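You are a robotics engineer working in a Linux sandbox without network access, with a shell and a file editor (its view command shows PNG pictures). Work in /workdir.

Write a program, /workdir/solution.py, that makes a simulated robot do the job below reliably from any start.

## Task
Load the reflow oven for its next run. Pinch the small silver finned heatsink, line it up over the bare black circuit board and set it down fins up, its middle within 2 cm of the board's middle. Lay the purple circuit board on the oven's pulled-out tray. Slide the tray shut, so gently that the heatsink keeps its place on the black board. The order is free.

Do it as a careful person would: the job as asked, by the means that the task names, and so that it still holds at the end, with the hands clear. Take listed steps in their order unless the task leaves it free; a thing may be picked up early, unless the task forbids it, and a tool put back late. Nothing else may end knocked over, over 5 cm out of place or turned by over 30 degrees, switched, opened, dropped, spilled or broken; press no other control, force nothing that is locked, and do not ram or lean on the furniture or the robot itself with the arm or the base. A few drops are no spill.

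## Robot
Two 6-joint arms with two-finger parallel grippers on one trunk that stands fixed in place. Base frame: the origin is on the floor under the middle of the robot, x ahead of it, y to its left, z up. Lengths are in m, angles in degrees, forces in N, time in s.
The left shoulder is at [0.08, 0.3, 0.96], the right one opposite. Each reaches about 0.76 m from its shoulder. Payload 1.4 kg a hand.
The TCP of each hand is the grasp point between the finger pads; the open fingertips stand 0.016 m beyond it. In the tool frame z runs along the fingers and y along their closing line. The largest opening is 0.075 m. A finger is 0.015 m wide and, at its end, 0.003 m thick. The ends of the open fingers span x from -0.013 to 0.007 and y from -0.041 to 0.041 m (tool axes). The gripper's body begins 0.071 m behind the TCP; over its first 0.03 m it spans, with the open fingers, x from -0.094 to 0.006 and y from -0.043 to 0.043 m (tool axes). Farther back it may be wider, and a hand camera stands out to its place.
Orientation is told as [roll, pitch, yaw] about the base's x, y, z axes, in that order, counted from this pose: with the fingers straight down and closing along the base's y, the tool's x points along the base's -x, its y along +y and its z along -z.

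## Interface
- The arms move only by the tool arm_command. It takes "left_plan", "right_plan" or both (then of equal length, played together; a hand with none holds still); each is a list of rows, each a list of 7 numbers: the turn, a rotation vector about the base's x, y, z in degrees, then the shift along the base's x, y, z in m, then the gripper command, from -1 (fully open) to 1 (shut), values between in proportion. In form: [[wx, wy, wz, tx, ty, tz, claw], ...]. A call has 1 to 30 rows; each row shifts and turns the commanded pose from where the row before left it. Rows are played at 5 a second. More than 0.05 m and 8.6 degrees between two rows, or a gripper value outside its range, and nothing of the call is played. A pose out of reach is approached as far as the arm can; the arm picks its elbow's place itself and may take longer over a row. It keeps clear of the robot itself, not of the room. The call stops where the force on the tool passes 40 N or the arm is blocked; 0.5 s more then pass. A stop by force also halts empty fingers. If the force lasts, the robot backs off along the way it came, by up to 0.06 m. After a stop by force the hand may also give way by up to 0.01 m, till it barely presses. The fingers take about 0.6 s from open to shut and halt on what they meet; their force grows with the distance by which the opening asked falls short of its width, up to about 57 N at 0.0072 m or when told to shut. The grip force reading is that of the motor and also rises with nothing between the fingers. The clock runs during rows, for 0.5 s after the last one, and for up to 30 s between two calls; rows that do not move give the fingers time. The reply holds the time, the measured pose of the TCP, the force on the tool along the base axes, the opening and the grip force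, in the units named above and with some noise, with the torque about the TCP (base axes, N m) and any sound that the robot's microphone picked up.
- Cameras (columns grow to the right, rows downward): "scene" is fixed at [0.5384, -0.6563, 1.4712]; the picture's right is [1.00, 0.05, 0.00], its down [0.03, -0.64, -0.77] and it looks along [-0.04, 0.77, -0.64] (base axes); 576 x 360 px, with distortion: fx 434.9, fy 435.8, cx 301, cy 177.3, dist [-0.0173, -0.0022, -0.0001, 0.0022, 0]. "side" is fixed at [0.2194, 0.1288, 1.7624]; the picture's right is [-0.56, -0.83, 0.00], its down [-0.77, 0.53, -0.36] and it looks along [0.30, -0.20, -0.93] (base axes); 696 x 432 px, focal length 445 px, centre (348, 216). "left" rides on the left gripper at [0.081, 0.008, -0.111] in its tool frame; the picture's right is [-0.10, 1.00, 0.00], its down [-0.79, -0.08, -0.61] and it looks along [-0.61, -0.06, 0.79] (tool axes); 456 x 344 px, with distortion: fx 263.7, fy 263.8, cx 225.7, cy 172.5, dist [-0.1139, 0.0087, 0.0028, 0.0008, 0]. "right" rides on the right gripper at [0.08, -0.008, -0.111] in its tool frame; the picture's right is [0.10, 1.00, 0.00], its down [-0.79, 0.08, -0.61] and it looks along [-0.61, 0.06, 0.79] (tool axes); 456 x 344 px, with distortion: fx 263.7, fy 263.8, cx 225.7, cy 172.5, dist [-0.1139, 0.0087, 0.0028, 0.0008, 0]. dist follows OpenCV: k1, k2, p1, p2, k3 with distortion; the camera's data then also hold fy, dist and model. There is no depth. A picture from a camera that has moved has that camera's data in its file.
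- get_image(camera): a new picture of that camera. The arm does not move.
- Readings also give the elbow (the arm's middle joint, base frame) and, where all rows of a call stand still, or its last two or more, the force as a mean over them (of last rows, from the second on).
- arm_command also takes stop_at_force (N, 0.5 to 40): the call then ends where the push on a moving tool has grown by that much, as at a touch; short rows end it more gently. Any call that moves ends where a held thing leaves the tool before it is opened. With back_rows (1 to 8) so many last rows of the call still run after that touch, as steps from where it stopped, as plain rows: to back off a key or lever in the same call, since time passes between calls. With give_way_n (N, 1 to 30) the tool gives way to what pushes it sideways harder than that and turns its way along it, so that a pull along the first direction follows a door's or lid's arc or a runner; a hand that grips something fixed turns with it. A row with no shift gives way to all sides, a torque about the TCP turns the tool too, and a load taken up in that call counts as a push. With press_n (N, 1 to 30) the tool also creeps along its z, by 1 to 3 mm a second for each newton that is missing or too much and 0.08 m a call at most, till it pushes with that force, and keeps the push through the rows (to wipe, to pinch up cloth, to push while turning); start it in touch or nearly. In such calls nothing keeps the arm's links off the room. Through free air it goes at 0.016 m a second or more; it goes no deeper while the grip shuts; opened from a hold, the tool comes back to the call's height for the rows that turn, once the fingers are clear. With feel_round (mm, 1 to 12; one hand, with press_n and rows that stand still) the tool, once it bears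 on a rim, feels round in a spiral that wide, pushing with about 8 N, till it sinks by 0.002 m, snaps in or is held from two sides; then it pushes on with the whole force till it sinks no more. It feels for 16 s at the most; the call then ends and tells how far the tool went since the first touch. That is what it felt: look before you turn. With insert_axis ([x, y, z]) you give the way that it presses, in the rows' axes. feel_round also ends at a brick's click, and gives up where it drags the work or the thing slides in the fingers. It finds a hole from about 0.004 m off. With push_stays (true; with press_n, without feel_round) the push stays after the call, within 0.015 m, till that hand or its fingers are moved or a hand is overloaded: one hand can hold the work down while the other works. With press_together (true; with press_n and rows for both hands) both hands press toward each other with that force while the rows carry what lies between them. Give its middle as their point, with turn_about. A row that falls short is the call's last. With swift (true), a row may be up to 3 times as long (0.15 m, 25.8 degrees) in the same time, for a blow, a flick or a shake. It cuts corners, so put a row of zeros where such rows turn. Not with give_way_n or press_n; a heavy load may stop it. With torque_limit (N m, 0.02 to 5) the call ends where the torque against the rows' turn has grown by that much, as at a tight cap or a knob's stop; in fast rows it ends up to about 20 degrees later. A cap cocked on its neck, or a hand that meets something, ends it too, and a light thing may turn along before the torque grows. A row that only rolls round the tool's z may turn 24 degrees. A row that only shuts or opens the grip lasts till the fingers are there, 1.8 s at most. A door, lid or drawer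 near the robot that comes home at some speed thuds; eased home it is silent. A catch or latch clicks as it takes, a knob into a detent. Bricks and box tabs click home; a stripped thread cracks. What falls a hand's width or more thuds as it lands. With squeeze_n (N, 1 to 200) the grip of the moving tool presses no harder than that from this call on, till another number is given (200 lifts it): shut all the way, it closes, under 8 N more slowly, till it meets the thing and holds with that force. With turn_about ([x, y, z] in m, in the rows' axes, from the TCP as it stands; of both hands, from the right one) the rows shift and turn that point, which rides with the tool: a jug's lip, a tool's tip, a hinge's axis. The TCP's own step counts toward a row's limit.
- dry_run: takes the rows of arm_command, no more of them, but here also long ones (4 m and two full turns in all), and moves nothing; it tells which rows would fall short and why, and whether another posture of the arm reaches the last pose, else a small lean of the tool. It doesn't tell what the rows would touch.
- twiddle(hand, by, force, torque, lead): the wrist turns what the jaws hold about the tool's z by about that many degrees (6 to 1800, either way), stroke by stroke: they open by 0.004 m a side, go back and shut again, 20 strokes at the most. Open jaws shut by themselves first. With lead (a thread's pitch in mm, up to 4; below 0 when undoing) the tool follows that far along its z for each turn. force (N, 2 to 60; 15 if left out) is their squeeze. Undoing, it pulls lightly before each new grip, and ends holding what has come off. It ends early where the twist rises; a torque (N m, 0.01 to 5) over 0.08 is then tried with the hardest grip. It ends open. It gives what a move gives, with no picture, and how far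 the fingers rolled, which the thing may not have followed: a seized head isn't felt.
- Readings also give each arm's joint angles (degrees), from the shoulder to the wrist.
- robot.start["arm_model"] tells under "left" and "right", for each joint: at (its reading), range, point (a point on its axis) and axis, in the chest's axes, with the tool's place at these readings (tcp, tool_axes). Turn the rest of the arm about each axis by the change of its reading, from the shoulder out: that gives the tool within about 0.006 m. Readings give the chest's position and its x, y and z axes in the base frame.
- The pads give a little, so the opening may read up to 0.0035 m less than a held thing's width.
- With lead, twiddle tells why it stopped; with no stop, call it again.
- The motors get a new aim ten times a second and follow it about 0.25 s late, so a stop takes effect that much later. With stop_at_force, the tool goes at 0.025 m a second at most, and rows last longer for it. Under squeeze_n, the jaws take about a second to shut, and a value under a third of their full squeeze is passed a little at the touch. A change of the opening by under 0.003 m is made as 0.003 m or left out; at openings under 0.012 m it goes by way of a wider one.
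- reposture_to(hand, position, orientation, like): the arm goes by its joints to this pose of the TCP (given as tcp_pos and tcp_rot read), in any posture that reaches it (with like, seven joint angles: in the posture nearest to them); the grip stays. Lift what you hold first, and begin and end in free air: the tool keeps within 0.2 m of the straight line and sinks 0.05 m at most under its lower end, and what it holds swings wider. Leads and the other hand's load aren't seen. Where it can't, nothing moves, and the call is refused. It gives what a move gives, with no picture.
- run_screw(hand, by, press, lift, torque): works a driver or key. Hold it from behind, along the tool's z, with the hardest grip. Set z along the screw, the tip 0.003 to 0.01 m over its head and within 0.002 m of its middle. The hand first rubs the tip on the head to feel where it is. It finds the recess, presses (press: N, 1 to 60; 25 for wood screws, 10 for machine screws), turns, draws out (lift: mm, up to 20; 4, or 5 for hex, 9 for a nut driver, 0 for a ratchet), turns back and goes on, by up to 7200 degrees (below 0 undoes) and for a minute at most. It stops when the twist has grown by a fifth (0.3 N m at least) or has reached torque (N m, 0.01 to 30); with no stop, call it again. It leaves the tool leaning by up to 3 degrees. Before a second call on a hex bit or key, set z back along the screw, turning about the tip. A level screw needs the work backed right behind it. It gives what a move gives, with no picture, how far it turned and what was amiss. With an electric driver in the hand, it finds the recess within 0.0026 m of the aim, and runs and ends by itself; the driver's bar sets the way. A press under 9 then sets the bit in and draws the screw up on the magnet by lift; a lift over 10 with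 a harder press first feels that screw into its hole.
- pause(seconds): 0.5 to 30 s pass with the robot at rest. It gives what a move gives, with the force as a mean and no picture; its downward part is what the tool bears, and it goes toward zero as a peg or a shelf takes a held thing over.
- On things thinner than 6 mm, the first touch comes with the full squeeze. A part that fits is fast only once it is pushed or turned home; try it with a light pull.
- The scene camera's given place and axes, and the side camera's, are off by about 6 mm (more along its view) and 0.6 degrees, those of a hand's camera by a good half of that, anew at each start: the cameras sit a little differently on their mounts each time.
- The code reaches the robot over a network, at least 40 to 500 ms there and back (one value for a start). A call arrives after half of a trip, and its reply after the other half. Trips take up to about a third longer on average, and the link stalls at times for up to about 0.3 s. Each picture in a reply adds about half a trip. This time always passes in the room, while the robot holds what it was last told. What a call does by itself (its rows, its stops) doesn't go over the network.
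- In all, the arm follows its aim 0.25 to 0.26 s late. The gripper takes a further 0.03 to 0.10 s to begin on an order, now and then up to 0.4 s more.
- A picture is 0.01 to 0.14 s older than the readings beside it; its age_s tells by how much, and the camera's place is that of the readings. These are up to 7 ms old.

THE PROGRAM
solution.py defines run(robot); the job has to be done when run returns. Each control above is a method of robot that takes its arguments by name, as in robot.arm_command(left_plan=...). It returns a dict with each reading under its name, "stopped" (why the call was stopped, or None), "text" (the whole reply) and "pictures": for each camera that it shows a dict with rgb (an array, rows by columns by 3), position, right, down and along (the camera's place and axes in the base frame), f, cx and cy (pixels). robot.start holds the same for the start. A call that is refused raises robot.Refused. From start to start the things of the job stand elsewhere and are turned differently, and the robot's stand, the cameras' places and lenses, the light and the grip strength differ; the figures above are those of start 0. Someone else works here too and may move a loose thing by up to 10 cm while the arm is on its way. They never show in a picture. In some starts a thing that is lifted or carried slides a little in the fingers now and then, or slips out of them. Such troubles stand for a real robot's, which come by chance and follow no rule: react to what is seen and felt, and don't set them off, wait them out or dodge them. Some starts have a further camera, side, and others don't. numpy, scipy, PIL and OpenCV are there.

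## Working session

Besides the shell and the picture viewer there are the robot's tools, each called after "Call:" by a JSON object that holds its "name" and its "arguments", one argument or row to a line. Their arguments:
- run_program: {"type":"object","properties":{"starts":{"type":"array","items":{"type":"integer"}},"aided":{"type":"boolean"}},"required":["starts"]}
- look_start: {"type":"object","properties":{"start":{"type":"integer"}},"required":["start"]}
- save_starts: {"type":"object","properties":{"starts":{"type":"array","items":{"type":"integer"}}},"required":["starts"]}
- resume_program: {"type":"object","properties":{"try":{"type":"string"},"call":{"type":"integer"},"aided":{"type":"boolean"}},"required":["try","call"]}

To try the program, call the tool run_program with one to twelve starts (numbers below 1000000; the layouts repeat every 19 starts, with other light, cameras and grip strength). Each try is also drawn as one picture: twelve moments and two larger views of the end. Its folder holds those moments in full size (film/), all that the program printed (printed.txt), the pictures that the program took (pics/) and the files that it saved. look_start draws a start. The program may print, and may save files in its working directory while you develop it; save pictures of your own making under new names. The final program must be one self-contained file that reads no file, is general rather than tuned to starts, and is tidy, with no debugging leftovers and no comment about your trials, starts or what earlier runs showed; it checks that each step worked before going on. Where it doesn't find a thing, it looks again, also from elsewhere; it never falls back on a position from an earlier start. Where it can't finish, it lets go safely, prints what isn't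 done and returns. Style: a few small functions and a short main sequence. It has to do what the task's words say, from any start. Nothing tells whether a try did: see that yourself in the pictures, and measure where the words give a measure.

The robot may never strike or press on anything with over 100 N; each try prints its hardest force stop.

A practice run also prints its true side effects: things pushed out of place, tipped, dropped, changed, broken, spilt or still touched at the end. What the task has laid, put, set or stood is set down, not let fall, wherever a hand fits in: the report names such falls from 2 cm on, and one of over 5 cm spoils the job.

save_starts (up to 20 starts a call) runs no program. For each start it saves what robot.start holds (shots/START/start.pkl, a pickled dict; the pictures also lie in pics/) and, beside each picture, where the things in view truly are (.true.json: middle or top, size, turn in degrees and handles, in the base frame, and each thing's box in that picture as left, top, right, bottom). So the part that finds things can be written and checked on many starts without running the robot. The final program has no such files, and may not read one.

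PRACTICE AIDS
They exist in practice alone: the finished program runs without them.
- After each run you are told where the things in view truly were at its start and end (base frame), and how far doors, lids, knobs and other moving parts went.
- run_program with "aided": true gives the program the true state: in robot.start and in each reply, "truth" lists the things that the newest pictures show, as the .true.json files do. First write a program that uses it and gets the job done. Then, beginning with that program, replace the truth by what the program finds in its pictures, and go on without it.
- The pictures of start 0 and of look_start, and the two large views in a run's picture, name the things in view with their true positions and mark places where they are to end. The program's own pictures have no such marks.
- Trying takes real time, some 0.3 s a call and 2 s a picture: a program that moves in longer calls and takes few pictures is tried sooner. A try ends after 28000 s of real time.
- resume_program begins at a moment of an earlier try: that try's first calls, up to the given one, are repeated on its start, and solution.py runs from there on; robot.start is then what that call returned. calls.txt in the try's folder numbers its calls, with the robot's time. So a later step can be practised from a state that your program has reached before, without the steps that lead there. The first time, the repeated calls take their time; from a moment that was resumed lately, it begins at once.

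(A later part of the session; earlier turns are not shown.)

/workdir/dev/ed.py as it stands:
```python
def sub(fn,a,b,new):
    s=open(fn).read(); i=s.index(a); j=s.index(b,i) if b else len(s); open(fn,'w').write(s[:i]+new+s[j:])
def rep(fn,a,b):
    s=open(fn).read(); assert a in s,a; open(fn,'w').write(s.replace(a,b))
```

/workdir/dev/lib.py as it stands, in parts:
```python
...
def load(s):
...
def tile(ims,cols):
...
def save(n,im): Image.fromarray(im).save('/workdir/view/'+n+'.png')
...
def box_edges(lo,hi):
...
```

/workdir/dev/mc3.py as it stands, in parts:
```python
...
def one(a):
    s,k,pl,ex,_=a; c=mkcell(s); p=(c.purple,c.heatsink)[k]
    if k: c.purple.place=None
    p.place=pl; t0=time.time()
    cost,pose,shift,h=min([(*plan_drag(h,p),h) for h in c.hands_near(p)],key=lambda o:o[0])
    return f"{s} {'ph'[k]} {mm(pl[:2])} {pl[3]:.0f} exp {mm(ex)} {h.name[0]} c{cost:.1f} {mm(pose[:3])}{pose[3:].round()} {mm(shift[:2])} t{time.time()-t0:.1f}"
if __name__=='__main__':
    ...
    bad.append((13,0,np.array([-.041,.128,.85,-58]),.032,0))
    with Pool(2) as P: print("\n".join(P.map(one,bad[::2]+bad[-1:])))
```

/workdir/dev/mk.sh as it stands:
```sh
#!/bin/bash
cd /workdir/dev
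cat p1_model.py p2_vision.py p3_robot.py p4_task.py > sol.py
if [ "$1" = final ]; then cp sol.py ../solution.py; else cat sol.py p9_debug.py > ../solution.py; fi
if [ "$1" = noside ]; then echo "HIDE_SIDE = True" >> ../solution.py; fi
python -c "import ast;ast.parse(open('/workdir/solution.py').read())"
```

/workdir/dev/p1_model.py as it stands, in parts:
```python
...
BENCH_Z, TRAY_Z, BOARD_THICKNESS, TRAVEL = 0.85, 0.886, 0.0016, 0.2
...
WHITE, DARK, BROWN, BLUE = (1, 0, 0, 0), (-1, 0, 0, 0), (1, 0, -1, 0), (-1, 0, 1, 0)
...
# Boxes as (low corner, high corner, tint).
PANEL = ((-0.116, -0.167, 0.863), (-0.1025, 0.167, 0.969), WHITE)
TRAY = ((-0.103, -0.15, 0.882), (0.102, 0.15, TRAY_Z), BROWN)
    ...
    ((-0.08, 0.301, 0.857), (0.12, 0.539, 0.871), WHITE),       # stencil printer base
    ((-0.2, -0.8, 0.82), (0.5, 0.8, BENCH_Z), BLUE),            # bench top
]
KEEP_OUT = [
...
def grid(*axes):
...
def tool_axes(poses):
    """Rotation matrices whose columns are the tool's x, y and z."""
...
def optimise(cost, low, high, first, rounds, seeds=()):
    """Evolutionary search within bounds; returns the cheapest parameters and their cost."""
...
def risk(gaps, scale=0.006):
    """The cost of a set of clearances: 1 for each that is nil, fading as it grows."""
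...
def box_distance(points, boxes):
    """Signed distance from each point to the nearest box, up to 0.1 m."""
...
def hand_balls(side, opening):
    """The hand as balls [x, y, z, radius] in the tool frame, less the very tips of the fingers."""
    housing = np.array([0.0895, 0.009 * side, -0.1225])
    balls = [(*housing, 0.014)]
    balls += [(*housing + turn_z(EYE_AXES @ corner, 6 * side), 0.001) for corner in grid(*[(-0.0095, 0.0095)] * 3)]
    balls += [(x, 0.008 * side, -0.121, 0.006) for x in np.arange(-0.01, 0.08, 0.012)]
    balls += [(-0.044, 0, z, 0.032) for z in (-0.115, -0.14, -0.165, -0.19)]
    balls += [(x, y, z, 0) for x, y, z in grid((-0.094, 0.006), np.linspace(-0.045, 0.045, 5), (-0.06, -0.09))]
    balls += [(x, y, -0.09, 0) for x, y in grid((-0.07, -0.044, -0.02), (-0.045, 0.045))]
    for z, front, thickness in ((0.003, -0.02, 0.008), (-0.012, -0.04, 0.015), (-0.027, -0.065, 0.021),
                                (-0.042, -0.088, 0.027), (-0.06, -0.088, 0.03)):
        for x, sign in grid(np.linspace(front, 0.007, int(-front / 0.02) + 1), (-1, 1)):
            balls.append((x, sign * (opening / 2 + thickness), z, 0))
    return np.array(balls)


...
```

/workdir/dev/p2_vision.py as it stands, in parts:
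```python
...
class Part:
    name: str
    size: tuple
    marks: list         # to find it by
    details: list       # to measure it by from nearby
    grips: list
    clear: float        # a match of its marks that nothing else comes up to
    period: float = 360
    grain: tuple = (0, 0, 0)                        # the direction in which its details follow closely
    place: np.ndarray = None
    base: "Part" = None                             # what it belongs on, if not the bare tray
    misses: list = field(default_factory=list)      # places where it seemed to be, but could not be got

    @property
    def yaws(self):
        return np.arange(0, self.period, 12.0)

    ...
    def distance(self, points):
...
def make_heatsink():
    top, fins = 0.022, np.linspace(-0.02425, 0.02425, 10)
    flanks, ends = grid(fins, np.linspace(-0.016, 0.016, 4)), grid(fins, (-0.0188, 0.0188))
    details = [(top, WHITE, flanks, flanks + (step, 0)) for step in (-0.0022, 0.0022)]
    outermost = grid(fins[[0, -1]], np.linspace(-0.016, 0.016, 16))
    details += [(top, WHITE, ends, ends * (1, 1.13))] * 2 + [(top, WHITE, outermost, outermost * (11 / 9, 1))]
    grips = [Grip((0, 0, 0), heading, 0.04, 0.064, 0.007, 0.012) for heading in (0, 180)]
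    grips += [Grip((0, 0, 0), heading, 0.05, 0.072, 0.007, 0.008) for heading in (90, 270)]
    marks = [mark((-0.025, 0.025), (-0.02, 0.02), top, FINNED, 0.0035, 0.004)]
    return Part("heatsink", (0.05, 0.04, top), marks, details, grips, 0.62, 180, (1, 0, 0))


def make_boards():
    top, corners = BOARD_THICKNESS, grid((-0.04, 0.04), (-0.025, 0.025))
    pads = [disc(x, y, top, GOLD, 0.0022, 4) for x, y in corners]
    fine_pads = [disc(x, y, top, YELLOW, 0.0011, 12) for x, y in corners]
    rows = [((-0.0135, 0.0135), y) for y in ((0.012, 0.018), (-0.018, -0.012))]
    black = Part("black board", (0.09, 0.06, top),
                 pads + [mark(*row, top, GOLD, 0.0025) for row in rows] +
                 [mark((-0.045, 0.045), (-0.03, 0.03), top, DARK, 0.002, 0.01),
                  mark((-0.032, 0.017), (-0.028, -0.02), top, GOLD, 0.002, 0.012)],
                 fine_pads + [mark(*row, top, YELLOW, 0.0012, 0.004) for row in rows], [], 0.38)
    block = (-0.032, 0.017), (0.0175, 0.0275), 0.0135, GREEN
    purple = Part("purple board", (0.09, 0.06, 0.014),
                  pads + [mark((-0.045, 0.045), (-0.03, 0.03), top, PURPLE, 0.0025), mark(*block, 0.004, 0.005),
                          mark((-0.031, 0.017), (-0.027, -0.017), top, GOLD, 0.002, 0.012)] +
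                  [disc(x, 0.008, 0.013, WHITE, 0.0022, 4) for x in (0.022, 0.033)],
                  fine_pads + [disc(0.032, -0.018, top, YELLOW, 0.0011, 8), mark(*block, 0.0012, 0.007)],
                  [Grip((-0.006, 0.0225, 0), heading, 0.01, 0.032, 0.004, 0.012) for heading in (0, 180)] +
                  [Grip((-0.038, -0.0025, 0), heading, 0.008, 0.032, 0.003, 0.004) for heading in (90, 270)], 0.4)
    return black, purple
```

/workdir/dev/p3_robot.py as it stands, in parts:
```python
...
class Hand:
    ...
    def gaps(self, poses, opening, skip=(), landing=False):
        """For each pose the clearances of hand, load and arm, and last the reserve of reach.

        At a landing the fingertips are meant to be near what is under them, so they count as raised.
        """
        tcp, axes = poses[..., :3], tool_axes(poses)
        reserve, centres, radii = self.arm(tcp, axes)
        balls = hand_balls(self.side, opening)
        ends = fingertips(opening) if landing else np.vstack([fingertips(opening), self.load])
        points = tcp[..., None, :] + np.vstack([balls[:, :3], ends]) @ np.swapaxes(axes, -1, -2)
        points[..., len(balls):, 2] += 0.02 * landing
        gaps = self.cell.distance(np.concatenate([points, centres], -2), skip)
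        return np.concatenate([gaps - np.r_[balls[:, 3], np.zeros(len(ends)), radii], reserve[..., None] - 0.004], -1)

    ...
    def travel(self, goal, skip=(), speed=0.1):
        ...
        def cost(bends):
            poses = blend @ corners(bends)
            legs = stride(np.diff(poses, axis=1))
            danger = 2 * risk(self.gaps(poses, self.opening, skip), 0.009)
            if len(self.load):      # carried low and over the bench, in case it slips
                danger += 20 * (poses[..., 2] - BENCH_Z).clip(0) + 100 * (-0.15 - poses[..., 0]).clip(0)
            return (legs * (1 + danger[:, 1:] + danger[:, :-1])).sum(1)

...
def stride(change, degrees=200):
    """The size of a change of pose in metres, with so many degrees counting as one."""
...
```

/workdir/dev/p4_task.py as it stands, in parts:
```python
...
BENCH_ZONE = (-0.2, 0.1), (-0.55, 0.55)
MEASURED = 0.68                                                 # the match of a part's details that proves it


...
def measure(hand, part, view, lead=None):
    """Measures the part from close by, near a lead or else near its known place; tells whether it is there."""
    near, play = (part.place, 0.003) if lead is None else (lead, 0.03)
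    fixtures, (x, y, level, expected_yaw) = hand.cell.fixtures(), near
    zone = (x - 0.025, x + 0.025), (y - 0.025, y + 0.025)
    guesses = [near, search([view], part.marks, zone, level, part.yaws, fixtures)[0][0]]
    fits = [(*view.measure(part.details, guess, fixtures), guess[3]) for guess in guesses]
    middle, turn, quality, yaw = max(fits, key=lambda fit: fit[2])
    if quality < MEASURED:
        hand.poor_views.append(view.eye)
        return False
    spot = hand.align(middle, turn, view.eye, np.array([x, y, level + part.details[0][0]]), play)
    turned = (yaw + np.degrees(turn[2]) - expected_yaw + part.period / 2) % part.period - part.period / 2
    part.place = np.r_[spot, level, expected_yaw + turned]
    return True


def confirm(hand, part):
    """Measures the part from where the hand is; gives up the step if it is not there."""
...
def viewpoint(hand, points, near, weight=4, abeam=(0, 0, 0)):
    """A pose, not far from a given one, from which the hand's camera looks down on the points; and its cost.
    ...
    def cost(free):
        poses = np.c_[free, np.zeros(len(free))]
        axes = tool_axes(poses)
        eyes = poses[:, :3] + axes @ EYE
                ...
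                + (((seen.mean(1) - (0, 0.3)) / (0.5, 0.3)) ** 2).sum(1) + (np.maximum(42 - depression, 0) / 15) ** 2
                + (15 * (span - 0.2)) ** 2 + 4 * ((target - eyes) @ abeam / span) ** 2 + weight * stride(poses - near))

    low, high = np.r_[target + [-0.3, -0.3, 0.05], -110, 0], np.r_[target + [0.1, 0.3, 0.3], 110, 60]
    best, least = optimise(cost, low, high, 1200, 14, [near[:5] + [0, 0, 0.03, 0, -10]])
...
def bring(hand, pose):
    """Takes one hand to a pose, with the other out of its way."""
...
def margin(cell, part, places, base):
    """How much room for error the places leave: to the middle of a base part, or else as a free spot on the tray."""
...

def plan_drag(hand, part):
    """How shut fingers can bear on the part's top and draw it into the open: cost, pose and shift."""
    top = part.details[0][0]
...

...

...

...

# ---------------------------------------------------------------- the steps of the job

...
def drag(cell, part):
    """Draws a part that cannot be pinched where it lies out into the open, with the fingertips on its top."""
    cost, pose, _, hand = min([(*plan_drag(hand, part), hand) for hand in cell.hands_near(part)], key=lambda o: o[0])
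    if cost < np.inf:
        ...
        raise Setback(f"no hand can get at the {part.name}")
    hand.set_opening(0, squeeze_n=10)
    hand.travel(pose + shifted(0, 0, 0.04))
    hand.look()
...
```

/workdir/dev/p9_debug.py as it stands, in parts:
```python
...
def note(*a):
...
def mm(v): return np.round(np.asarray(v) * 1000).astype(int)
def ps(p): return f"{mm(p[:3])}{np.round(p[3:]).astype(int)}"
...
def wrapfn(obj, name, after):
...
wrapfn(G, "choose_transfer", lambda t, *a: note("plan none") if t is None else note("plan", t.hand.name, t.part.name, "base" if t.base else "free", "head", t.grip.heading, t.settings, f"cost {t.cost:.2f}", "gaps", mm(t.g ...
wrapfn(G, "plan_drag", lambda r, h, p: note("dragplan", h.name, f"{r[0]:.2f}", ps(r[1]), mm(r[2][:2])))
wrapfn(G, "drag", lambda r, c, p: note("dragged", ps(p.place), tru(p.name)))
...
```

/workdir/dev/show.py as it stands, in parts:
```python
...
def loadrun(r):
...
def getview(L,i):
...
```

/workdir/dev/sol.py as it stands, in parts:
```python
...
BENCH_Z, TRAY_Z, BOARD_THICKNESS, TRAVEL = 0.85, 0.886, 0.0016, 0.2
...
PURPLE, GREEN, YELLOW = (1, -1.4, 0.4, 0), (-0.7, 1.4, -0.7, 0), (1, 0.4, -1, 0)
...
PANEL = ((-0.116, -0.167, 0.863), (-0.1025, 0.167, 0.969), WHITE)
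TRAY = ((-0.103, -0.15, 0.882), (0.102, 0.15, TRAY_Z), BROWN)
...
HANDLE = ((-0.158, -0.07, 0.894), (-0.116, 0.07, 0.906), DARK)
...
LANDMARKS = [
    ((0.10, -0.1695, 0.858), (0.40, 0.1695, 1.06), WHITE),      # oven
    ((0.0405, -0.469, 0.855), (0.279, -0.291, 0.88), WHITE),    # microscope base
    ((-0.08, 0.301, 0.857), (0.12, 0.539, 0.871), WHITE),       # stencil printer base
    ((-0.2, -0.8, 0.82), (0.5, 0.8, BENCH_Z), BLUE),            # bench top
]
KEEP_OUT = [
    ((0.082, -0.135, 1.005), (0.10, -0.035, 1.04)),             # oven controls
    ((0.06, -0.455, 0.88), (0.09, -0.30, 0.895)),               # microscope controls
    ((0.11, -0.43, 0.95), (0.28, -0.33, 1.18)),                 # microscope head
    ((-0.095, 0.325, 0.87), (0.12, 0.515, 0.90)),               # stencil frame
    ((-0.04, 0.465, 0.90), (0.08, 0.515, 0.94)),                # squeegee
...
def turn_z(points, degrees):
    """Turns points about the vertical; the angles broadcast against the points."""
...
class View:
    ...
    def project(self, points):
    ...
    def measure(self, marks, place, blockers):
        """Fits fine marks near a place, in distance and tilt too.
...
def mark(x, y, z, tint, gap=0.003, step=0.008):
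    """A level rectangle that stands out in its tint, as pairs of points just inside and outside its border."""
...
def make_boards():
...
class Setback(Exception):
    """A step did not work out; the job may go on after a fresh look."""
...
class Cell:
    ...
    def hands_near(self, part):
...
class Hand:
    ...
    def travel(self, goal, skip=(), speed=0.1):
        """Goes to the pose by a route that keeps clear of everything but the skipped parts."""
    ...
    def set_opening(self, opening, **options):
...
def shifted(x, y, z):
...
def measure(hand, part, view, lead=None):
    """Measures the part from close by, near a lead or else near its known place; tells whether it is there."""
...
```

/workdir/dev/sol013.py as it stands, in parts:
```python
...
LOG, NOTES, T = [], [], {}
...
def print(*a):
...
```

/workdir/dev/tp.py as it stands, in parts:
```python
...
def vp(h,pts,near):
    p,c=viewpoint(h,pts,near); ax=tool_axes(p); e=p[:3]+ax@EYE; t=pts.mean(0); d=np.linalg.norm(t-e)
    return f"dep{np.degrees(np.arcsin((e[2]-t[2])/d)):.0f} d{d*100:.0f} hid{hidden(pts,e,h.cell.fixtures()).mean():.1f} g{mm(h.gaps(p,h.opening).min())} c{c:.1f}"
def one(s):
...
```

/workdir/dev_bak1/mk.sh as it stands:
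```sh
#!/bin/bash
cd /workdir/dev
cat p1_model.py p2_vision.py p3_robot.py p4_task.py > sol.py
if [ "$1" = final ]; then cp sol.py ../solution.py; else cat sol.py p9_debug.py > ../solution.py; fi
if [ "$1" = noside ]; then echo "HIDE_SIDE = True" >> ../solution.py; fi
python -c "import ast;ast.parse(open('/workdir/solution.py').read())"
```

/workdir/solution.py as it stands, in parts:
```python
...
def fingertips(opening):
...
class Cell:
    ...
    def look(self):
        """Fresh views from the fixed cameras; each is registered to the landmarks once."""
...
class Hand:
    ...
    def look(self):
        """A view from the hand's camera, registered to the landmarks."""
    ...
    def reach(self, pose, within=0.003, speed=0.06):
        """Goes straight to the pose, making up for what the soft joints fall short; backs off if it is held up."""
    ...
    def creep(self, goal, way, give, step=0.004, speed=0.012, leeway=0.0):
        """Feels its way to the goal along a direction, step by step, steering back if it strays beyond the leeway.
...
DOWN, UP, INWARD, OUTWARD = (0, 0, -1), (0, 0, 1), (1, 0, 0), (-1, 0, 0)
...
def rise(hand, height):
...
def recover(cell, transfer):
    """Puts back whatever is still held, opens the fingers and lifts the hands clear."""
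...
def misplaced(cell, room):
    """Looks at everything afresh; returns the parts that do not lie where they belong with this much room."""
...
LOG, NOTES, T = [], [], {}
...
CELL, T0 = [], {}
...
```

```bash
cd /workdir/dev && python - <<'EOF'
import lib
from show import *
L=loadrun('013_start13'); ims=[]
for i in (20,71,126):
    v=getview(L,i-1); pl=np.array([-.036,.192,.85,-59]) if i==20 else np.array([-.038,.118,.85,-72])
    c=v.project(pl[:3]).astype(int); im=v.rgb
    x0,y0=max(c[0]-80,0),max(c[1]-55,0); im=cv2.resize(im[y0:y0+110,x0:x0+160],None,fx=4,fy=4,interpolation=cv2.INTER_CUBIC); ims.append(im)
L=loadrun('013_start18'); v=getview(L,63); pl=np.array([-.169,.102,.85,109]); c=v.project(pl[:3]).astype(int); x0,y0=max(c[0]-80,0),max(c[1]-55,0)
im=cv2.resize(v.rgb[y0:y0+110,x0:x0+160],None,fx=4,fy=4,interpolation=cv2.INTER_CUBIC)
B=[((-.032,.0175,0),(.017,.0275,.0135)),((-.042,-.02,0),(-.034,.015,.011)),((-.031,-.027,0),(.017,-.017,.009)),((.017,.003,0),(.038,.013,.013))]
for lo,hi in B:
    for a,b in lib.box_edges(lo,hi):
        uv=(v.project(pl[:3]+turn_z(np.array([a,b]),pl[3]))+.5-[x0,y0])*4
        cv2.line(im,tuple(uv[0].astype(int).tolist()),tuple(uv[1].astype(int).tolist()),(255,0,0),1,cv2.LINE_AA)
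ims.append(im)
lib.save('a',lib.tile(ims,2))
EOF
```

```text
(no output)
```

View /workdir/view/a.png

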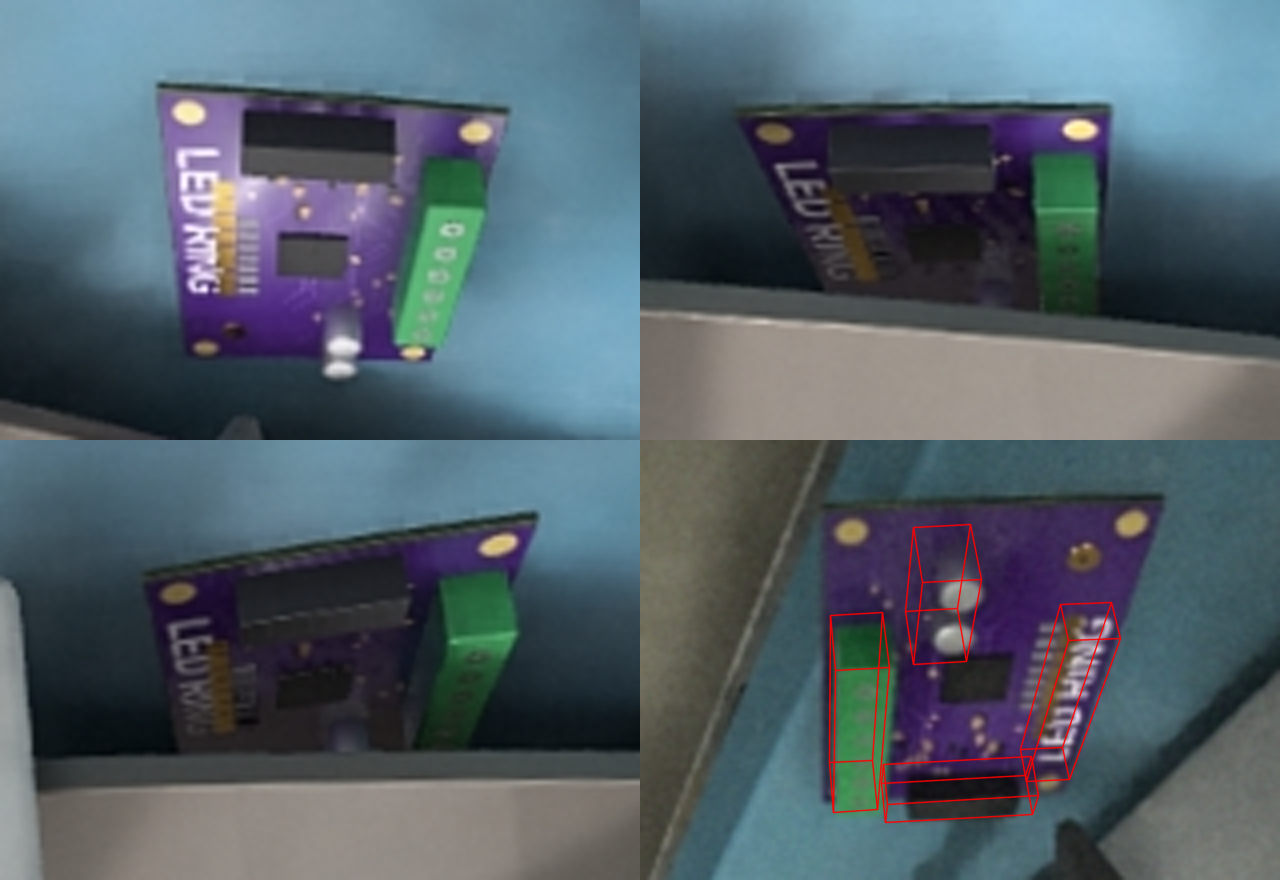

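```bash
cd /workdir/dev && python - <<'EOF'
from ed import *
sub('p4_task.py','def plan_drag(hand','# ---------------------------------------------------------------- the steps','''def way_out(cell, part):
    """The shift that takes the part into the open without leaving the bench or the tray that it lies on."""
    shifts = np.pad(turn_z([0.045, 0, 0], np.arange(0, 360, 15)), ((0, 0), (0, 3)))
    places = part.place + np.linspace(0, 1, 4)[:, None] * shifts[:, None, :4]
    if part.place[2] >= TRAY_Z:
        room = margin(cell, part, places, None)
        return shifts[(risk(room, 0.03) + risk(room)).argmin()]
    points = part.points(places, (5, 5, 1)).reshape(len(shifts), -1, 3) + [0, 0, 0.02]
    return shifts[(risk(cell.distance(points, [part]), 0.02) + risk(points[..., 0] + 0.19)).argmin()]


def plan_drag(hand, part, box, shift):
    """The pose in which shut fingers best bear on the top of one of the part's boxes for this shift; and its cost."""
    low, high = np.array(box)
    taller, tips = [other for other in part.body if other[1][2] > high[2]], grid((-0.013, -0.003, 0.007), (-0.003, 0.003), (0.016,))

    def pressing(settings):
        poses = np.pad(settings[:, 2:], ((0, 0), (3, 0)))
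        ends = tips @ tool_axes(poses).transpose(0, 2, 1)
        share = np.exp(-(ends[..., 2:] - ends[..., 2:].min(1, keepdims=True)) / 0.002)
        spots = part.place[:3] + turn_z(np.c_[settings[:, :2], np.full(len(poses), high[2])], part.place[3])
        poses[:, :3] = spots - (share * ends).sum(1) / share.sum(1)
        return poses, poses[:, None, :3] + ends

    def gaps(settings):
        poses, ends = pressing(settings)
        steps = shifted(0, 0, 0.04), 0 * shift, shift / 2, shift
        beside = box_distance(turn_z(ends - part.place[:3], -part.place[3]), taller)
        return np.hstack([hand.gaps(poses + step, 0, [part], high[2] < 0.02) for step in steps] + [beside])

    def cost(settings):
        inside = np.c_[settings[:, :2] - low[:2], high[:2] - settings[:, :2]]
        return risk(gaps(settings)) + 3 * risk(inside) + 0.2 * ((settings[:, 3:] / 30) ** 2).sum(1)

    best, least = optimise(cost, [*low[:2] + 0.003, -130, -45, -45], [*high[:2] - 0.003, 130, 45, 45], 1200, 16)
    return pressing(best[None])[0][0], least if gaps(best[None]).min() > 0.002 else np.inf


def choose_drag(part, hands, shift):
    options = [(*plan_drag(hand, part, box, shift), hand) for hand in hands for box in part.body]
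    pose, cost, hand = min(options, key=lambda option: option[1])
    if cost == np.inf:
        part.misses.append(part.place)
        raise Setback(f"no hand can get at the {part.name}")
    return hand, pose


''')
sub('p4_task.py','''    cost, pose, _, hand = min([(*plan_drag''','''    hand.set_opening(0, squeeze_n=10)
    hand.travel(pose + shifted''','''    hand, pose = choose_drag(part, cell.hands_near(part), way_out(cell, part))
    bring(hand, viewpoint(hand, part.points(part.place), pose + shifted(0, 0, 0.04), 1)[0])
    confirm(hand, part)
    shift = way_out(cell, part)
    hand, pose = choose_drag(part, [hand], shift)
''')
rep('p2_vision.py','''    size: tuple
''','''    size: tuple
    body: list          # its boxes
''')
rep('p2_vision.py','''    return Part("heatsink", (0.05, 0.04, top), marks,''','''    return Part("heatsink", (0.05, 0.04, top), [((-0.025, -0.02, 0), (0.025, 0.02, top))], marks,''')
rep('p2_vision.py','''    black = Part("black board", (0.09, 0.06, top),
''','''    sheet = (-0.045, -0.03, 0), (0.045, 0.03, top)
    black = Part("black board", (0.09, 0.06, top), [sheet],
''')
rep('p2_vision.py','''    purple = Part("purple board", (0.09, 0.06, 0.014),
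''','''    purple = Part("purple board", (0.09, 0.06, 0.014),
                  [sheet, ((-0.032, 0.0175, 0), (0.017, 0.0275, 0.0135)), ((-0.042, -0.017, 0), (-0.034, 0.012, 0.01)),
                   ((0.018, 0.004, 0), (0.037, 0.012, 0.013))],
''')
rep('p1_model.py','int(-front / 0.02) + 1), (-1, 1)):','int(-front / 0.02) + 1), (-1, 0, 1)):')
rep('p9_debug.py','''wrapfn(G, "plan_drag", lambda r, h, p: note("dragplan", h.name, f"{r[0]:.2f}", ps(r[1]), mm(r[2][:2])))''','''wrapfn(G, "choose_drag", lambda r, p, hands, shift: note("dragplan", r[0].name, ps(r[1]), mm(shift[:2])))''')
rep('mc3.py','''    cost,pose,shift,h=min([(*plan_drag(h,p),h) for h in c.hands_near(p)],key=lambda o:o[0])''','''    shift=way_out(c,p); pose,cost,h,bi=min([(*plan_drag(h,p,b,shift),h,bi) for h in c.hands_near(p) for bi,b in enumerate(p.body)],key=lambda o:o[1])''')
rep('mc3.py','{h.name[0]} c','{h.name[0]} box{bi} c')
rep('mc3.py','''    with Pool''','''    bad+=[(18,1,np.array([-.04,-.114,.888,50]),0,0)]*1+[(13,0,np.array([-.038,.118,.85,-72]),.02,0)]
    with Pool''')
rep('mc3.py','bad[::2]+bad[-1:]','bad[:-3:3]+bad[-3:]')
EOF
./mk.sh; OMP_NUM_THREADS=1 python mc3.py
```

```text
13 p [-23 108] -59 exp 12 l box0 c10.3 [-24 165 867][  3.  26. -33.] [ 0 45] t2.4
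13 p [ 18 120] -59 exp 24 l box0 c7.6 [ 12 174 867][ -1.  35. -26.] [ 0 45] t2.4
4 p [ 17 130] -104 exp 31 l box2 c5.4 [ 18 176 875][  5.  22. -30.] [ 0 45] t2.5
4 p [ -7 135] -104 exp 36 l box2 c4.9 [ -4 173 876][79. 11. -8.] [ 0 45] t2.4
5 p [ 10 143] -139 exp 45 l box0 c4.3 [  3 173 868][-16.  30. -20.] [ 0 45] t2.4
16 p [-46 153] 135 exp 56 l box0 c2.7 [-50 183 868][  5.  15. -13.] [ 0 45] t2.3
16 p [ 24 160] 135 exp 63 l box0 c2.4 [ 16 187 868][ 73.  18. -10.] [ 0 45] t1.2
16 p [-83 193] 135 exp 96 l box0 c2.3 [-76 207 868][-39.  20. -10.] [ 0 45] t1.1
5 p [ 69 217] -139 exp 119 l box0 c2.5 [ 55 226 868][ 10.  35. -11.] [-43  12] t1.2
2 h [ -24 -122] 63 exp 4 l box0 cinf [ -24 -141  887][-95.  45.  29.] [  0 -45] t0.6
18 h [ -64 -134] 97 exp 11 l box0 cinf [ -67 -156  885][-53.  42.  45.] [  0 -45] t0.6
18 h [  33 -154] 97 exp 32 r box0 c1.8 [  29 -175  887][-2. 29. 34.] [  0 -45] t0.6
18 h [  15 -164] 97 exp 41 r box0 c1.2 [  12 -179  888][ 3. 30. 23.] [  0 -45] t0.3
0 h [ -61 -174] 110 exp 54 r box0 c1.1 [ -62 -184  887][-30.  10.  26.] [ 12 -43] t0.3
18 h [  57 -189] 97 exp 67 r box0 c0.9 [  50 -191  887][-76.  15.  28.] [-12 -43] t0.3
13 p [-41 128] -58 exp 32 l box1 c5.5 [-37 169 878][  6.  23. -34.] [ 0 45] t2.4
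18 h [ -40 -114] 50 exp 0 r box0 c1.2 [ -44 -123  924][-27.   6.  35.] [43 12] t0.6
13 p [-38 118] -72 exp 20 l box0 c7.4 [-32 170 867][ 10.  23. -26.] [ 0 45] t2.3
```

```bash
cd /workdir/dev && cat > mq.py <<'EOF'
import lib,sys,glob,pickle
from sol import *
from show import loadrun,getview
from multiprocessing import Pool
FIX=LANDMARKS+KEEP_OUT+[PANEL,TRAY,HANDLE]
black,purple=make_boards(); top=BOARD_THICKNESS
V={'old':purple.details,
   'edge':purple.details+[mark((-0.045,0.045),(-0.03,0.03),top,PURPLE,0.002,0.012)],
   'edge8':purple.details+[mark((-0.045,0.045),(-0.03,0.03),top,PURPLE,0.002,0.008)]}
def one(d):
    L=loadrun(d); o,turn=L['origin']; T={}; out=[]; rng=np.random.default_rng(0); n=0
    for i,(nm,kw,r) in enumerate(L['log'][:200]):
        for t in r.get('truth',[]) or []: T[t['name']]=t
        if i not in L['views'] or kw['camera'] not in('left','right') or L['views'][i][3]>0.01 or 'lighting board' not in T: continue
        v=getview(L,i)
        for name,kind in(('lighting board','T'),('bare bus board','F')):
            if name not in T: continue
            t=T[name]; z=t['foot_top_z'][0]
            if min(abs(z-.85),abs(z-.886))>.002: continue
            pl=np.r_[((np.array(t['centre'])-o)@turn)[:2],z,t['yaw']]
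            if np.linalg.norm(pl[:3]-v.eye)>.3: continue
            g=pl+np.r_[rng.normal(0,.003,2),0,rng.normal(0,2)+(180*rng.integers(2) if kind=='F' else 0)]
            res=[v.measure(D,g,FIX) for D in V.values()]
            if res[0][2]==0: continue
            under=kind=='T' and z<.86 and abs(pl[1])<.16 and pl[0]>-.1
            out.append((kind+'u'*int(under),[q for _,_,q in res],[np.linalg.norm(m-pl[:3]-[0,0,top]) for m,_,_ in res],[np.degrees(np.linalg.norm(w[:2])) for _,w,_ in res]))
    return out
if __name__=='__main__':
    D=[d.split('/')[-1] for d in sorted(glob.glob('/workdir/runs/01[1-3]_*'))]
    with Pool(2) as P: R=sum(P.map(one,D),[])
    np.set_printoptions(precision=2,suppress=True)
    for kind in('T','Tu','F'):
        Q=np.array([r[1] for r in R if r[0]==kind]); E=np.array([r[2] for r in R if r[0]==kind])*1000; W=np.array([r[3] for r in R if r[0]==kind])
        for k,n in enumerate(V): print(kind,len(Q),n,'q',np.percentile(Q[:,k],[0,5,25,50,75,95,100]),'err',np.percentile(E[:,k],[50,90]),'tilt',np.percentile(W[:,k],[50,90]))
EOF
time OMP_NUM_THREADS=1 python mq.py
```

```text
T 87 old q [0.32 0.44 0.76 0.85 0.9  0.98 1.  ] err [11.27 20.12] tilt [1.06 3.03]
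T 87 edge q [0.   0.31 0.7  0.79 0.87 0.94 0.97] err [10.33 17.76] tilt [0.97 2.97]
T 87 edge8 q [0.   0.31 0.69 0.79 0.88 0.95 0.97] err [10.88 18.02] tilt [0.97 3.18]
Tu 17 old q [0.64 0.65 0.69 0.73 0.84 0.96 0.96] err [ 7.16 21.15] tilt [1.12 2.42]
Tu 17 edge q [0.61 0.64 0.65 0.75 0.78 0.81 0.88] err [ 8.84 23.04] tilt [1.25 1.9 ]
Tu 17 edge8 q [0.62 0.65 0.67 0.76 0.79 0.82 0.88] err [ 8.92 22.97] tilt [1.14 2.03]
F 68 old q [0.32 0.41 0.58 0.62 0.65 0.71 0.76] err [ 9.38 19.39] tilt [1.01 2.57]
F 68 edge q [0.24 0.31 0.41 0.45 0.47 0.55 0.6 ] err [ 9.34 18.95] tilt [0.97 2.34]
F 68 edge8 q [0.21 0.3  0.37 0.41 0.43 0.52 0.55] err [ 9.44 19.98] tilt [1.02 2.96]
real	0m46.809s
user	1m23.698s
sys	0m7.102s
```

```bash
cd /workdir/dev && python - <<'EOF'
from ed import *
rep('p2_vision.py','''    clear: float        # a match of its marks that nothing else comes up to
''','''    clear: float        # a match of its marks that nothing else comes up to
    proof: float        # the same for its details
''')
rep('p2_vision.py','grips, 0.62, 180,','grips, 0.62, 0.68, 180,')
rep('p2_vision.py','[], 0.38)','[], 0.38, 0.68)')
rep('p2_vision.py','(90, 270)], 0.4)','(90, 270)], 0.4, 0.6)')
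rep('p2_vision.py','''mark(*block, 0.0012, 0.007)],''','''mark(*block, 0.0012, 0.007),
                               mark((-0.045, 0.045), (-0.03, 0.03), top, PURPLE, 0.002, 0.008)],''')
rep('p4_task.py','''MEASURED = 0.68                                                 # the match of a part's details that proves it
''','')
rep('p4_task.py','quality < MEASURED','quality < part.proof')
rep('p3_robot.py','''                danger += 20 * (poses[..., 2] - BENCH_Z).clip(0) + 100 * (-0.15 - poses[..., 0]).clip(0)
''','''                height = box_distance(poses[..., :3], [BENCH, TRAY])
                danger += 300 * (height - 0.045).clip(0) + 100 * (-0.15 - poses[..., 0]).clip(0)
''')
rep('p1_model.py','''    ((-0.2, -0.8, 0.82), (0.5, 0.8, BENCH_Z), BLUE),            # bench top
''','''    BENCH,
''')
rep('p1_model.py','''PANEL = (''','''BENCH = ((-0.2, -0.8, 0.82), (0.5, 0.8, BENCH_Z), BLUE)
PANEL = (''')
rep('p4_task.py','''                + (15 * (span - 0.2)) ** 2 + 4 * ((target - eyes) @ abeam / span) ** 2 + weight * stride(poses - near))
''','''                + (15 * (span - 0.2)) ** 2 + 4 * ((target - eyes) @ abeam / span) ** 2 + weight * stride(poses - near)
                + 60 * (poses[:, 2] - TRAY_Z - 0.05).clip(0) * bool(len(hand.load)))
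''')
rep('tp.py','return f"dep','return f"z{p[2]*1e3:.0f} dep')
EOF
./mk.sh; OMP_NUM_THREADS=1 python tp.py | grep heat | cut -c1-170
```

```text
0 heat r base h270 off9 pit49 [-6  1] yaw51 cost5.4 6 7 | z948 dep36 d22 hid0.0 g34 c1.0 | z962 dep23 d23 hid0.0 g24 c4.7
1 heat r base h0 off7 pit38 [0 0] yaw40 cost1.1 17 17 | z938 dep40 d20 hid0.0 g53 c0.3 | z955 dep31 d20 hid0.0 g38 c2.5
2 heat r base h0 off10 pit46 [0 0] yaw62 cost1.7 16 16 | z946 dep36 d21 hid0.0 g32 c0.9 | z973 dep31 d24 hid0.0 g20 c4.6
3 heat r base h180 off3 pit45 [ 2 -1] yaw71 cost1.6 16 15 | z939 dep40 d20 hid0.0 g54 c0.4 | z953 dep23 d20 hid0.0 g22 c4.2
4 heat r base h0 off6 pit38 [0 0] yaw69 cost1.0 17 17 | z937 dep41 d20 hid0.0 g51 c0.3 | z955 dep31 d20 hid0.0 g25 c3.2
5 heat r base h90 off5 pit44 [-9  3] yaw58 cost3.3 16 6 | z939 dep40 d21 hid0.0 g52 c0.4 | z969 dep33 d23 hid0.0 g25 c4.1
6 heat r base h0 off5 pit44 [-3  1] yaw61 cost1.7 16 13 | z937 dep40 d20 hid0.0 g52 c0.4 | z956 dep24 d21 hid0.0 g22 c3.9
7 heat r base h270 off0 pit37 [ 3 -4] yaw13 cost2.9 17 10 | z936 dep40 d20 hid0.0 g41 c0.3 | z970 dep27 d23 hid0.0 g24 c5.5
8 heat r base h180 off1 pit21 [0 0] yaw4 cost1.3 15 19 | z939 dep41 d21 hid0.0 g32 c0.6 | z958 dep41 d20 hid0.0 g34 c3.6
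9 heat r base h90 off0 pit16 [0 0] yaw10 cost1.0 19 19 | z934 dep60 d19 hid0.0 g25 c0.6 | z948 dep37 d20 hid0.0 g31 c2.4
10 heat r base h270 off4 pit43 [0 0] yaw62 cost1.6 16 13 | z940 dep40 d20 hid0.0 g51 c0.5 | z959 dep27 d21 hid0.0 g25 c3.6
11 heat r base h270 off3 pit32 [0 0] yaw2 cost1.1 18 18 | z937 dep41 d20 hid0.0 g51 c0.2 | z941 dep28 d20 hid0.1 g31 c3.8
12 heat r base h0 off9 pit48 [0 0] yaw32 cost1.3 16 15 | z939 dep40 d20 hid0.0 g53 c0.5 | z954 dep26 d21 hid0.0 g34 c3.1
13 heat r base h0 off13 pit58 [-3 -4] yaw57 cost2.5 14 13 | z938 dep39 d20 hid0.0 g53 c0.6 | z960 dep18 d23 hid0.0 g20 c5.5
14 heat r base h90 off0 pit31 [ 2 -1] yaw4 cost1.5 18 13 | z935 dep41 d20 hid0.0 g43 c0.2 | z950 dep30 d20 hid0.0 g22 c3.8
15 heat r base h0 off6 pit46 [-5  0] yaw60 cost2.3 16 14 | z938 dep39 d20 hid0.0 g36 c0.5 | z959 dep21 d22 hid0.0 g24 c4.6
16 heat r base h180 off9 pit52 [4 0] yaw91 cost2.1 15 14 | z939 dep40 d20 hid0.0 g53 c0.5 | z956 dep26 d20 hid0.0 g21 c4.0
17 heat r base h180 off8 pit47 [0 0] yaw56 cost1.4 16 15 | z939 dep40 d20 hid0.0 g53 c0.4 | z959 dep27 d20 hid0.0 g27 c3.4
18 heat r base h0 off7 pit47 [0 0] yaw74 cost1.8 14 16 | z945 dep36 d21 hid0.0 g31 c1.0 | z956 dep26 d20 hid0.0 g24 c3.6
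```

```bash
cd /workdir/dev && python - <<'EOF'
from ed import *
rep('p4_task.py','+ 60 * (poses[:, 2] - TRAY_Z','+ 25 * (poses[:, 2] - TRAY_Z')
rep('p3_robot.py','reserve[..., None] - 0.004]','reserve[..., None] / 2 - 0.002]')
EOF
./mk.sh; for s in 2 18; do grep -v "  reg\|search" ../runs/013_start$s/notes.txt | grep -B9 PRELUDE | cut -c1-150; done; grep -v "  reg\|search" ../runs/013_start2/notes.txt | grep -A22 PRELUDE | grep "heats" | cut -c1-150;  grep  "drag\|PRELUDE" ../runs/013_start4/notes.txt | cut -c1-150
```

```text
[19]   measure heats True q1.00 dep43 d22 moved [-9 -2 12] [-1.   0.1] [   0 -180  850][63] true [  -6 -181  861][63]
[19] dragplan right 3.54 [  -1 -168  886][-9 18 37] [  0 -50]
[20] opening right 0 -> 0
[23] travel right [  -1 -210  926][-9 18 37] off [ 1  0 -4][0 0 0] least 35
[35] creep right (0, 0, -1) off [-1  0 -1][0 0 0] wound 0
[41] creep right [0. 1. 0.] off [ 0  2 -3][0 0 0] wound 0
[42] opening right 20 -> 20
[49] creep right (0, 0, 1) off [ 1 -3  1][ 0  0 -1] wound 0
[50] opening right 75 -> 75
[51] PRELUDE DONE heatsink [   0 -180  850][63] wanted [   0 -139  850][63] true [ -22 -269  861][64]
[19]   measure heats True q1.00 dep47 d21 moved [-1  0 -1] [ 0.9 -1.3] [ -32 -191  850][97] true [ -32 -192  861][97]
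[19] dragplan right 2.66 [ -31 -169  886][-21  13  36] [  0 -50]
[20] opening right 0 -> 0
[23] travel right [ -31 -218  926][-21  13  36] off [1 0 1][0 0 0] least 39
[32] creep right (0, 0, -1) off [ 2  1 19][0 1 1] wound 10
[39] creep right [0. 1. 0.] off [5 1 0][1 1 1] wound 0
[40] opening right 20 -> 20
[49] creep right (0, 0, 1) off [0 1 1][0 0 0] wound 0
[50] opening right 75 -> 75
[51] PRELUDE DONE heatsink [ -32 -191  850][97] wanted [ -32 -143  850][97] true [ -31 -189  861][98]
[51] PRELUDE DONE heatsink [   0 -180  850][63] wanted [   0 -139  850][63] true [ -22 -269  861][64]
[21] dragplan left 3.98 [-48 170 867][ 15  13 -24] [-13  48]
[57] PRELUDE DONE purple board [-46 206 850][-104] wanted [-46 124 850][-104] true [-35 128 857][-104]
[75] dragplan left 3.47 [-36 171 868][ 10  15 -23] [ 0 50]
[75] dragplan right inf [-63 168 863][ 66  45 -45] [ 0 50]
[79] dragplan left 3.53 [-37 171 867][ 11  15 -23] [ 0 50]
[102] dragged [-35 177 850][-104] true [-35 129 857][-104]
[125] dragplan left 3.91 [-36 170 867][ 11  15 -24] [ 0 50]
[125] dragplan right inf [-61 168 863][ 65  45 -45] [ 0 50]
[129] dragplan left 3.73 [-38 171 867][ 11  15 -23] [ 0 50]
[159] dragged [-35 175 850][-104] true [-29 181 857][-101]
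```

```bash
cd /workdir/dev && cat > pre_fric.py <<'EOF'

def load_tray(cell):
    misplaced(cell, 0.005)
    def true(part):
        t = T[{"heatsink": "heatsink", "purple board": "lighting board"}[part.name]]
        return np.r_[(np.array(t["centre"]) - np.array(T0["reflow oven tray"]["top"]))[:2], BENCH_Z, t["yaw"]], t["tilt"]
    for part, spot in ((cell.purple, (0.03, -0.008, 0.0016)), (cell.heatsink, (0, 0, 0.022))):
        hand = cell.hands_near(part)[0]
        bring(hand, viewpoint(hand, part.points(part.place), hand.pose, 0.5)[0]); confirm(hand, part)
        hand.set_opening(0, squeeze_n=10)
        for k, (pitch, roll, give) in enumerate(((20, 0, 0.008), (20, 0, 0.016), (20, 25, 0.008), (20, 25, 0.016), (2, 0, 0.01), (2, 0, 0.01), (-10, 0, 0.01), (20, -8, 0.01))):
            before, _ = true(part)
            yaw = 0 if pitch > 5 else 70 * hand.side
            pose = np.r_[0, 0, 0, yaw, pitch, roll * -hand.side]
            ends = fingertips(0) @ tool_axes(pose).T; share = np.exp(-(ends[:, 2:] - ends[:, 2].min()) / 0.002)
            pose[:3] = before[:3] + turn_z(spot, before[3]) - (share * ends).sum(0) / share.sum()
            hand.travel(pose + shifted(0, 0, 0.03), [part]); hand.look(); hand.reach(pose + shifted(0, 0, 0.012))
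            hand.creep(pose - shifted(0, 0, 0.03), DOWN, give)
            z0, F = hand.tcp[2] - pose[2], LOG[-1][2][hand.name + "_contact_force"]
            shift = shifted(0, 0.014 * (-1) ** k * hand.side, 0)
            p0 = hand.tcp
            hand.creep(hand.pose + shift, shift[:3] / stride(shift), 0.025, step=0.008, speed=0.02, leeway=0.02)
            moved = hand.tcp - p0; F2 = LOG[-1][2][hand.name + "_contact_force"]; tilt = true(part)[1]
            rise(hand, 0.02)
            print(part.name[:4], pitch, roll, give, "z", mm(z0), "F", round(F[2]), round(F2[2]), "hand", mm(moved), "part", mm((true(part)[0] - before)[:2]), round(true(part)[0][3] - before[3]), tilt)
        recover(cell, None)
    return [cell.purple]
EOF
./mk.sh; cat pre_fric.py >> ../solution.py
```

```text
(no output)
```

Call:
{"name": "run_program", "arguments": {
  "starts": [8],
  "aided": true
}}

```text
start 8: the program ran to its end; ended at 42 s after 27 calls; force stops 0; side effects: none; picture: runs/014_start8/film.png
truly, at the start (base frame, m): heatsink middle [0.506, -0.25, 0.861], turned -113.0 degrees; bare bus board middle [0.503, -0.073, 0.887], turned 100.0 degrees; lighting board middle [0.501, 0.2, 0.857], turned 84.0 degrees; reflow oven tray top [0.54, -0.05, 0.886], turned -90.0 degrees; reflow oven drawer middle [0.495, -0.05, 0.899], slid to 0.2 (shut 0.0, open 0.2); stencil printer lid middle [0.553, 0.37, 0.884], turned to -0.0 degrees (shut 0.0, open 100.0); inspection microscope  switch middle [0.615, -0.362, 0.885], turned to -7.0 degrees (shut -7.0, open 7.0); stencil squeegee middle [0.569, 0.44, 0.913], slid to 0.0 (shut 0.0, open 0.14); inspection microscope save button middle [0.605, -0.49, 0.883], slid to -0.0 (shut 0.0, open 0.003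); reflow oven power switch middle [0.634, -0.17, 1.022], turned to -7.0 degrees (shut -7.0, open 7.0); reflow oven start button middle [0.636, -0.1, 1.022], slid to -0.0 (shut 0.0, open 0.003); inspection microscope middle [0.7, -0.43, 1.015], turned -90.0 degrees; microscope head middle [0.712, -0.43, 1.072], slid to 0.0 (shut 0.0, open 0.03); encoder board middle [0.48, 0.71, 0.857], turned -90.0 degrees
truly, at the end (base frame, m): heatsink middle [0.506, -0.25, 0.861], turned -113.0 degrees; bare bus board middle [0.503, -0.073, 0.887], turned 100.0 degrees; lighting board middle [0.501, 0.2, 0.857], turned 84.0 degrees; reflow oven tray top [0.54, -0.05, 0.886], turned -90.0 degrees; reflow oven drawer middle [0.495, -0.05, 0.899], slid to 0.2 (shut 0.0, open 0.2); stencil printer lid middle [0.553, 0.37, 0.884], turned to -0.0 degrees (shut 0.0, open 100.0); stencil squeegee middle [0.569, 0.44, 0.913], slid to 0.0 (shut 0.0, open 0.14); inspection microscope  switch middle [0.615, -0.362, 0.885], turned to -7.0 degrees (shut -7.0, open 7.0); reflow oven start button middle [0.636, -0.1, 1.022], slid to -0.0 (shut 0.0, open 0.003); reflow oven power switch middle [0.634, -0.17, 1.022], turned to -7.0 degrees (shut -7.0, open 7.0); crimper lever middle [0.503, -0.7, 1.033], turned to -38.0 degrees (shut -38.0, open 2.0); microscope head middle [0.712, -0.43, 1.072], slid to 0.0 (shut 0.0, open 0.03)
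truly, parts that move: reflow oven drawer slides from 0 (shut) to 200 (open) mm: 200 at the start, 200 to 200 on the way, 200 at the end; stencil printer lid turns from 0 (shut) to 100 (open) degrees: -0 at the start, -0 to -0 on the way, -0 at the end; inspection microscope  switch turns from -7 (shut) to 7 (open) degrees: -7 at the start, -7 to -7 on the way, -7 at the end; stencil squeegee slides from 0 (shut) to 140 (open) mm: 0 at the start, 0 to 0 on the way, 0 at the end; inspection microscope save button slides from 0 (shut) to 3 (open) mm: -0 at the start, -0 to -0 on the way, -0 at the end; reflow oven power switch turns from -7 (shut) to 7 (open) degrees: -7 at the start, -7 to -7 on the way, -7 at the end; reflow oven start button slides from 0 (shut) to 3 (open) mm: -0 at the start, -0 to -0 on the way, -0 at the end; microscope head slides from 0 (shut) to 30 (open) mm: 0 at the start, 0 to 0 on the way, 0 at the end
py", line 1371, in g
    r = f(*a, **k); after(r, *a, **k); return r
  File "solution.py", line 725, in glide
    self.reach(end, np.clip(0.35 * room, 0.003, 0.012), speed)
    ~~~~~~~~~~^^^^^^^^^^^^^^^^^^^^^^^^^^^^^^^^^^^^^^^^^^^^^^^^
  File "solution.py", line 716, in reach
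    raise Setback(f"the {self.name} hand was held up on its way")
<run_path>.Setback: the left hand was held up on its way

calls 28 cpu 7
```

```bash
cd /workdir/dev && tail -22 ../runs/014_start8/notes.txt | grep "^\[" | cut -c1-150; python calls.py 014_start8 19 28 | cut -c1-170; python -c "
import pickle
L=pickle.load(open('/workdir/runs/014_start8/log.pkl','rb'))
print(L['log'][-2][2]['text'][:900])"
```

```text
[28] PRINT py", line 1371, in g
[28] END heats true [ -34 -200  861][-113] black true [-37 -23 887][100] purpl true [-39 250 857][84]
[28] PRINT calls 28 cpu 7
19 l 3 cmd [0 0 0] [0 0 0] moved [ 2 -2  1] at [-77 282 935] [ -4 -30 -27] F [-1  1  0] op 0.0 
20 l 5 cmd [-31 -22 -38] [-2 -5  6] moved [-31 -22 -40] at [-108  260  894] [ -4 -35 -21] F [4 0 0] op 0.0 
21 l 2 cmd [-8 -6 -8] [ 0 -2  2] moved [-9 -6 -9] at [-117  255  886] [ -4 -36 -19] F [ 4 -1 -1] op 0.0 
22 l 2 cmd [-7 -6 -8] [-1 -2  1] moved [-6 -6 -8] at [-123  249  878] [ -4 -38 -18] F [3 0 0] op 0.0 
23 l 2 cmd [ -9  -6 -10] [ 0 -1  2] moved [-10  -5  -9] at [-133  244  868] [ -3 -39 -16] F [ 6  0 -1] op 0.0 
24 l 2 cmd [ -6  -6 -10] [-1 -1  1] moved [-5 -7 -9] at [-139  237  859] [ -4 -41 -15] F [4 0 0] op 0.0 
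25 l 2 cmd [ -9  -4 -10] [ 0 -1  2] moved [-1 -1 -1] at [-140  235  857] [ -2 -44 -13] F [2 1 3] op 0.0 
26 l 2 cmd [-8 -3 -9] [ 0  2 -1] moved [0 0 0] at [-140  235  857] [ -2 -44 -13] F [-2  4  6] op 0.0 
27 l 2 cmd [-7 -3 -8] [ 0  2 -1] moved [-1  0  0] at [-141  235  856] [ -3 -44 -13] F [-5  5 11] op 0.0 
28 l 5 cmd [24 11 28] [ 1 -3  0] moved [-1  1  3] at [-141  236  860] [ -4 -41 -14] F [-4  1  0] op 0.0 
t: 40.4
left_tcp_pos: [0.4018, 0.176, 0.8565]
left_tcp_rot: [-2.6, -43.9, -13.2]
left_contact_force: [-4.6, 4.6, 10.6]
left_wrist_torque: [-0.02, -0.17, 0.01]
left_opening: 0.0
left_grasp_force: 0.5
left_joint angles: [20.4, 3.6, 0.0, 140.6, -8.1, 92.4, 5.2]
left_elbow: [0.094, 0.2871, 1.2231]
right_tcp_pos: [0.2774, -0.3303, 1.0466]
right_tcp_rot: [0.3, -19.3, -0.7]
right_contact_force: [-0.3, 1.2, -2.3]
right_wrist_torque: [-0.05, -0.05, -0.04]
right_opening: 0.075
right_grasp_force: 0.0
right_joint angles: [-8.7, -17.2, 0.0, 103.5, 74.7, 87.0, -7.6]
right_elbow: [0.0019, -0.2908, 1.2119]
left joints allow a turn about the tool's z of: [130.0, -110.0]
chest position: [-0.0003, 0.0001, 0.96]
chest axes: [[1.0, 0.0, 0.0002], [0.0, 1.0, -0.0001], [-0.0002, 0.0001, 1.0]]
```

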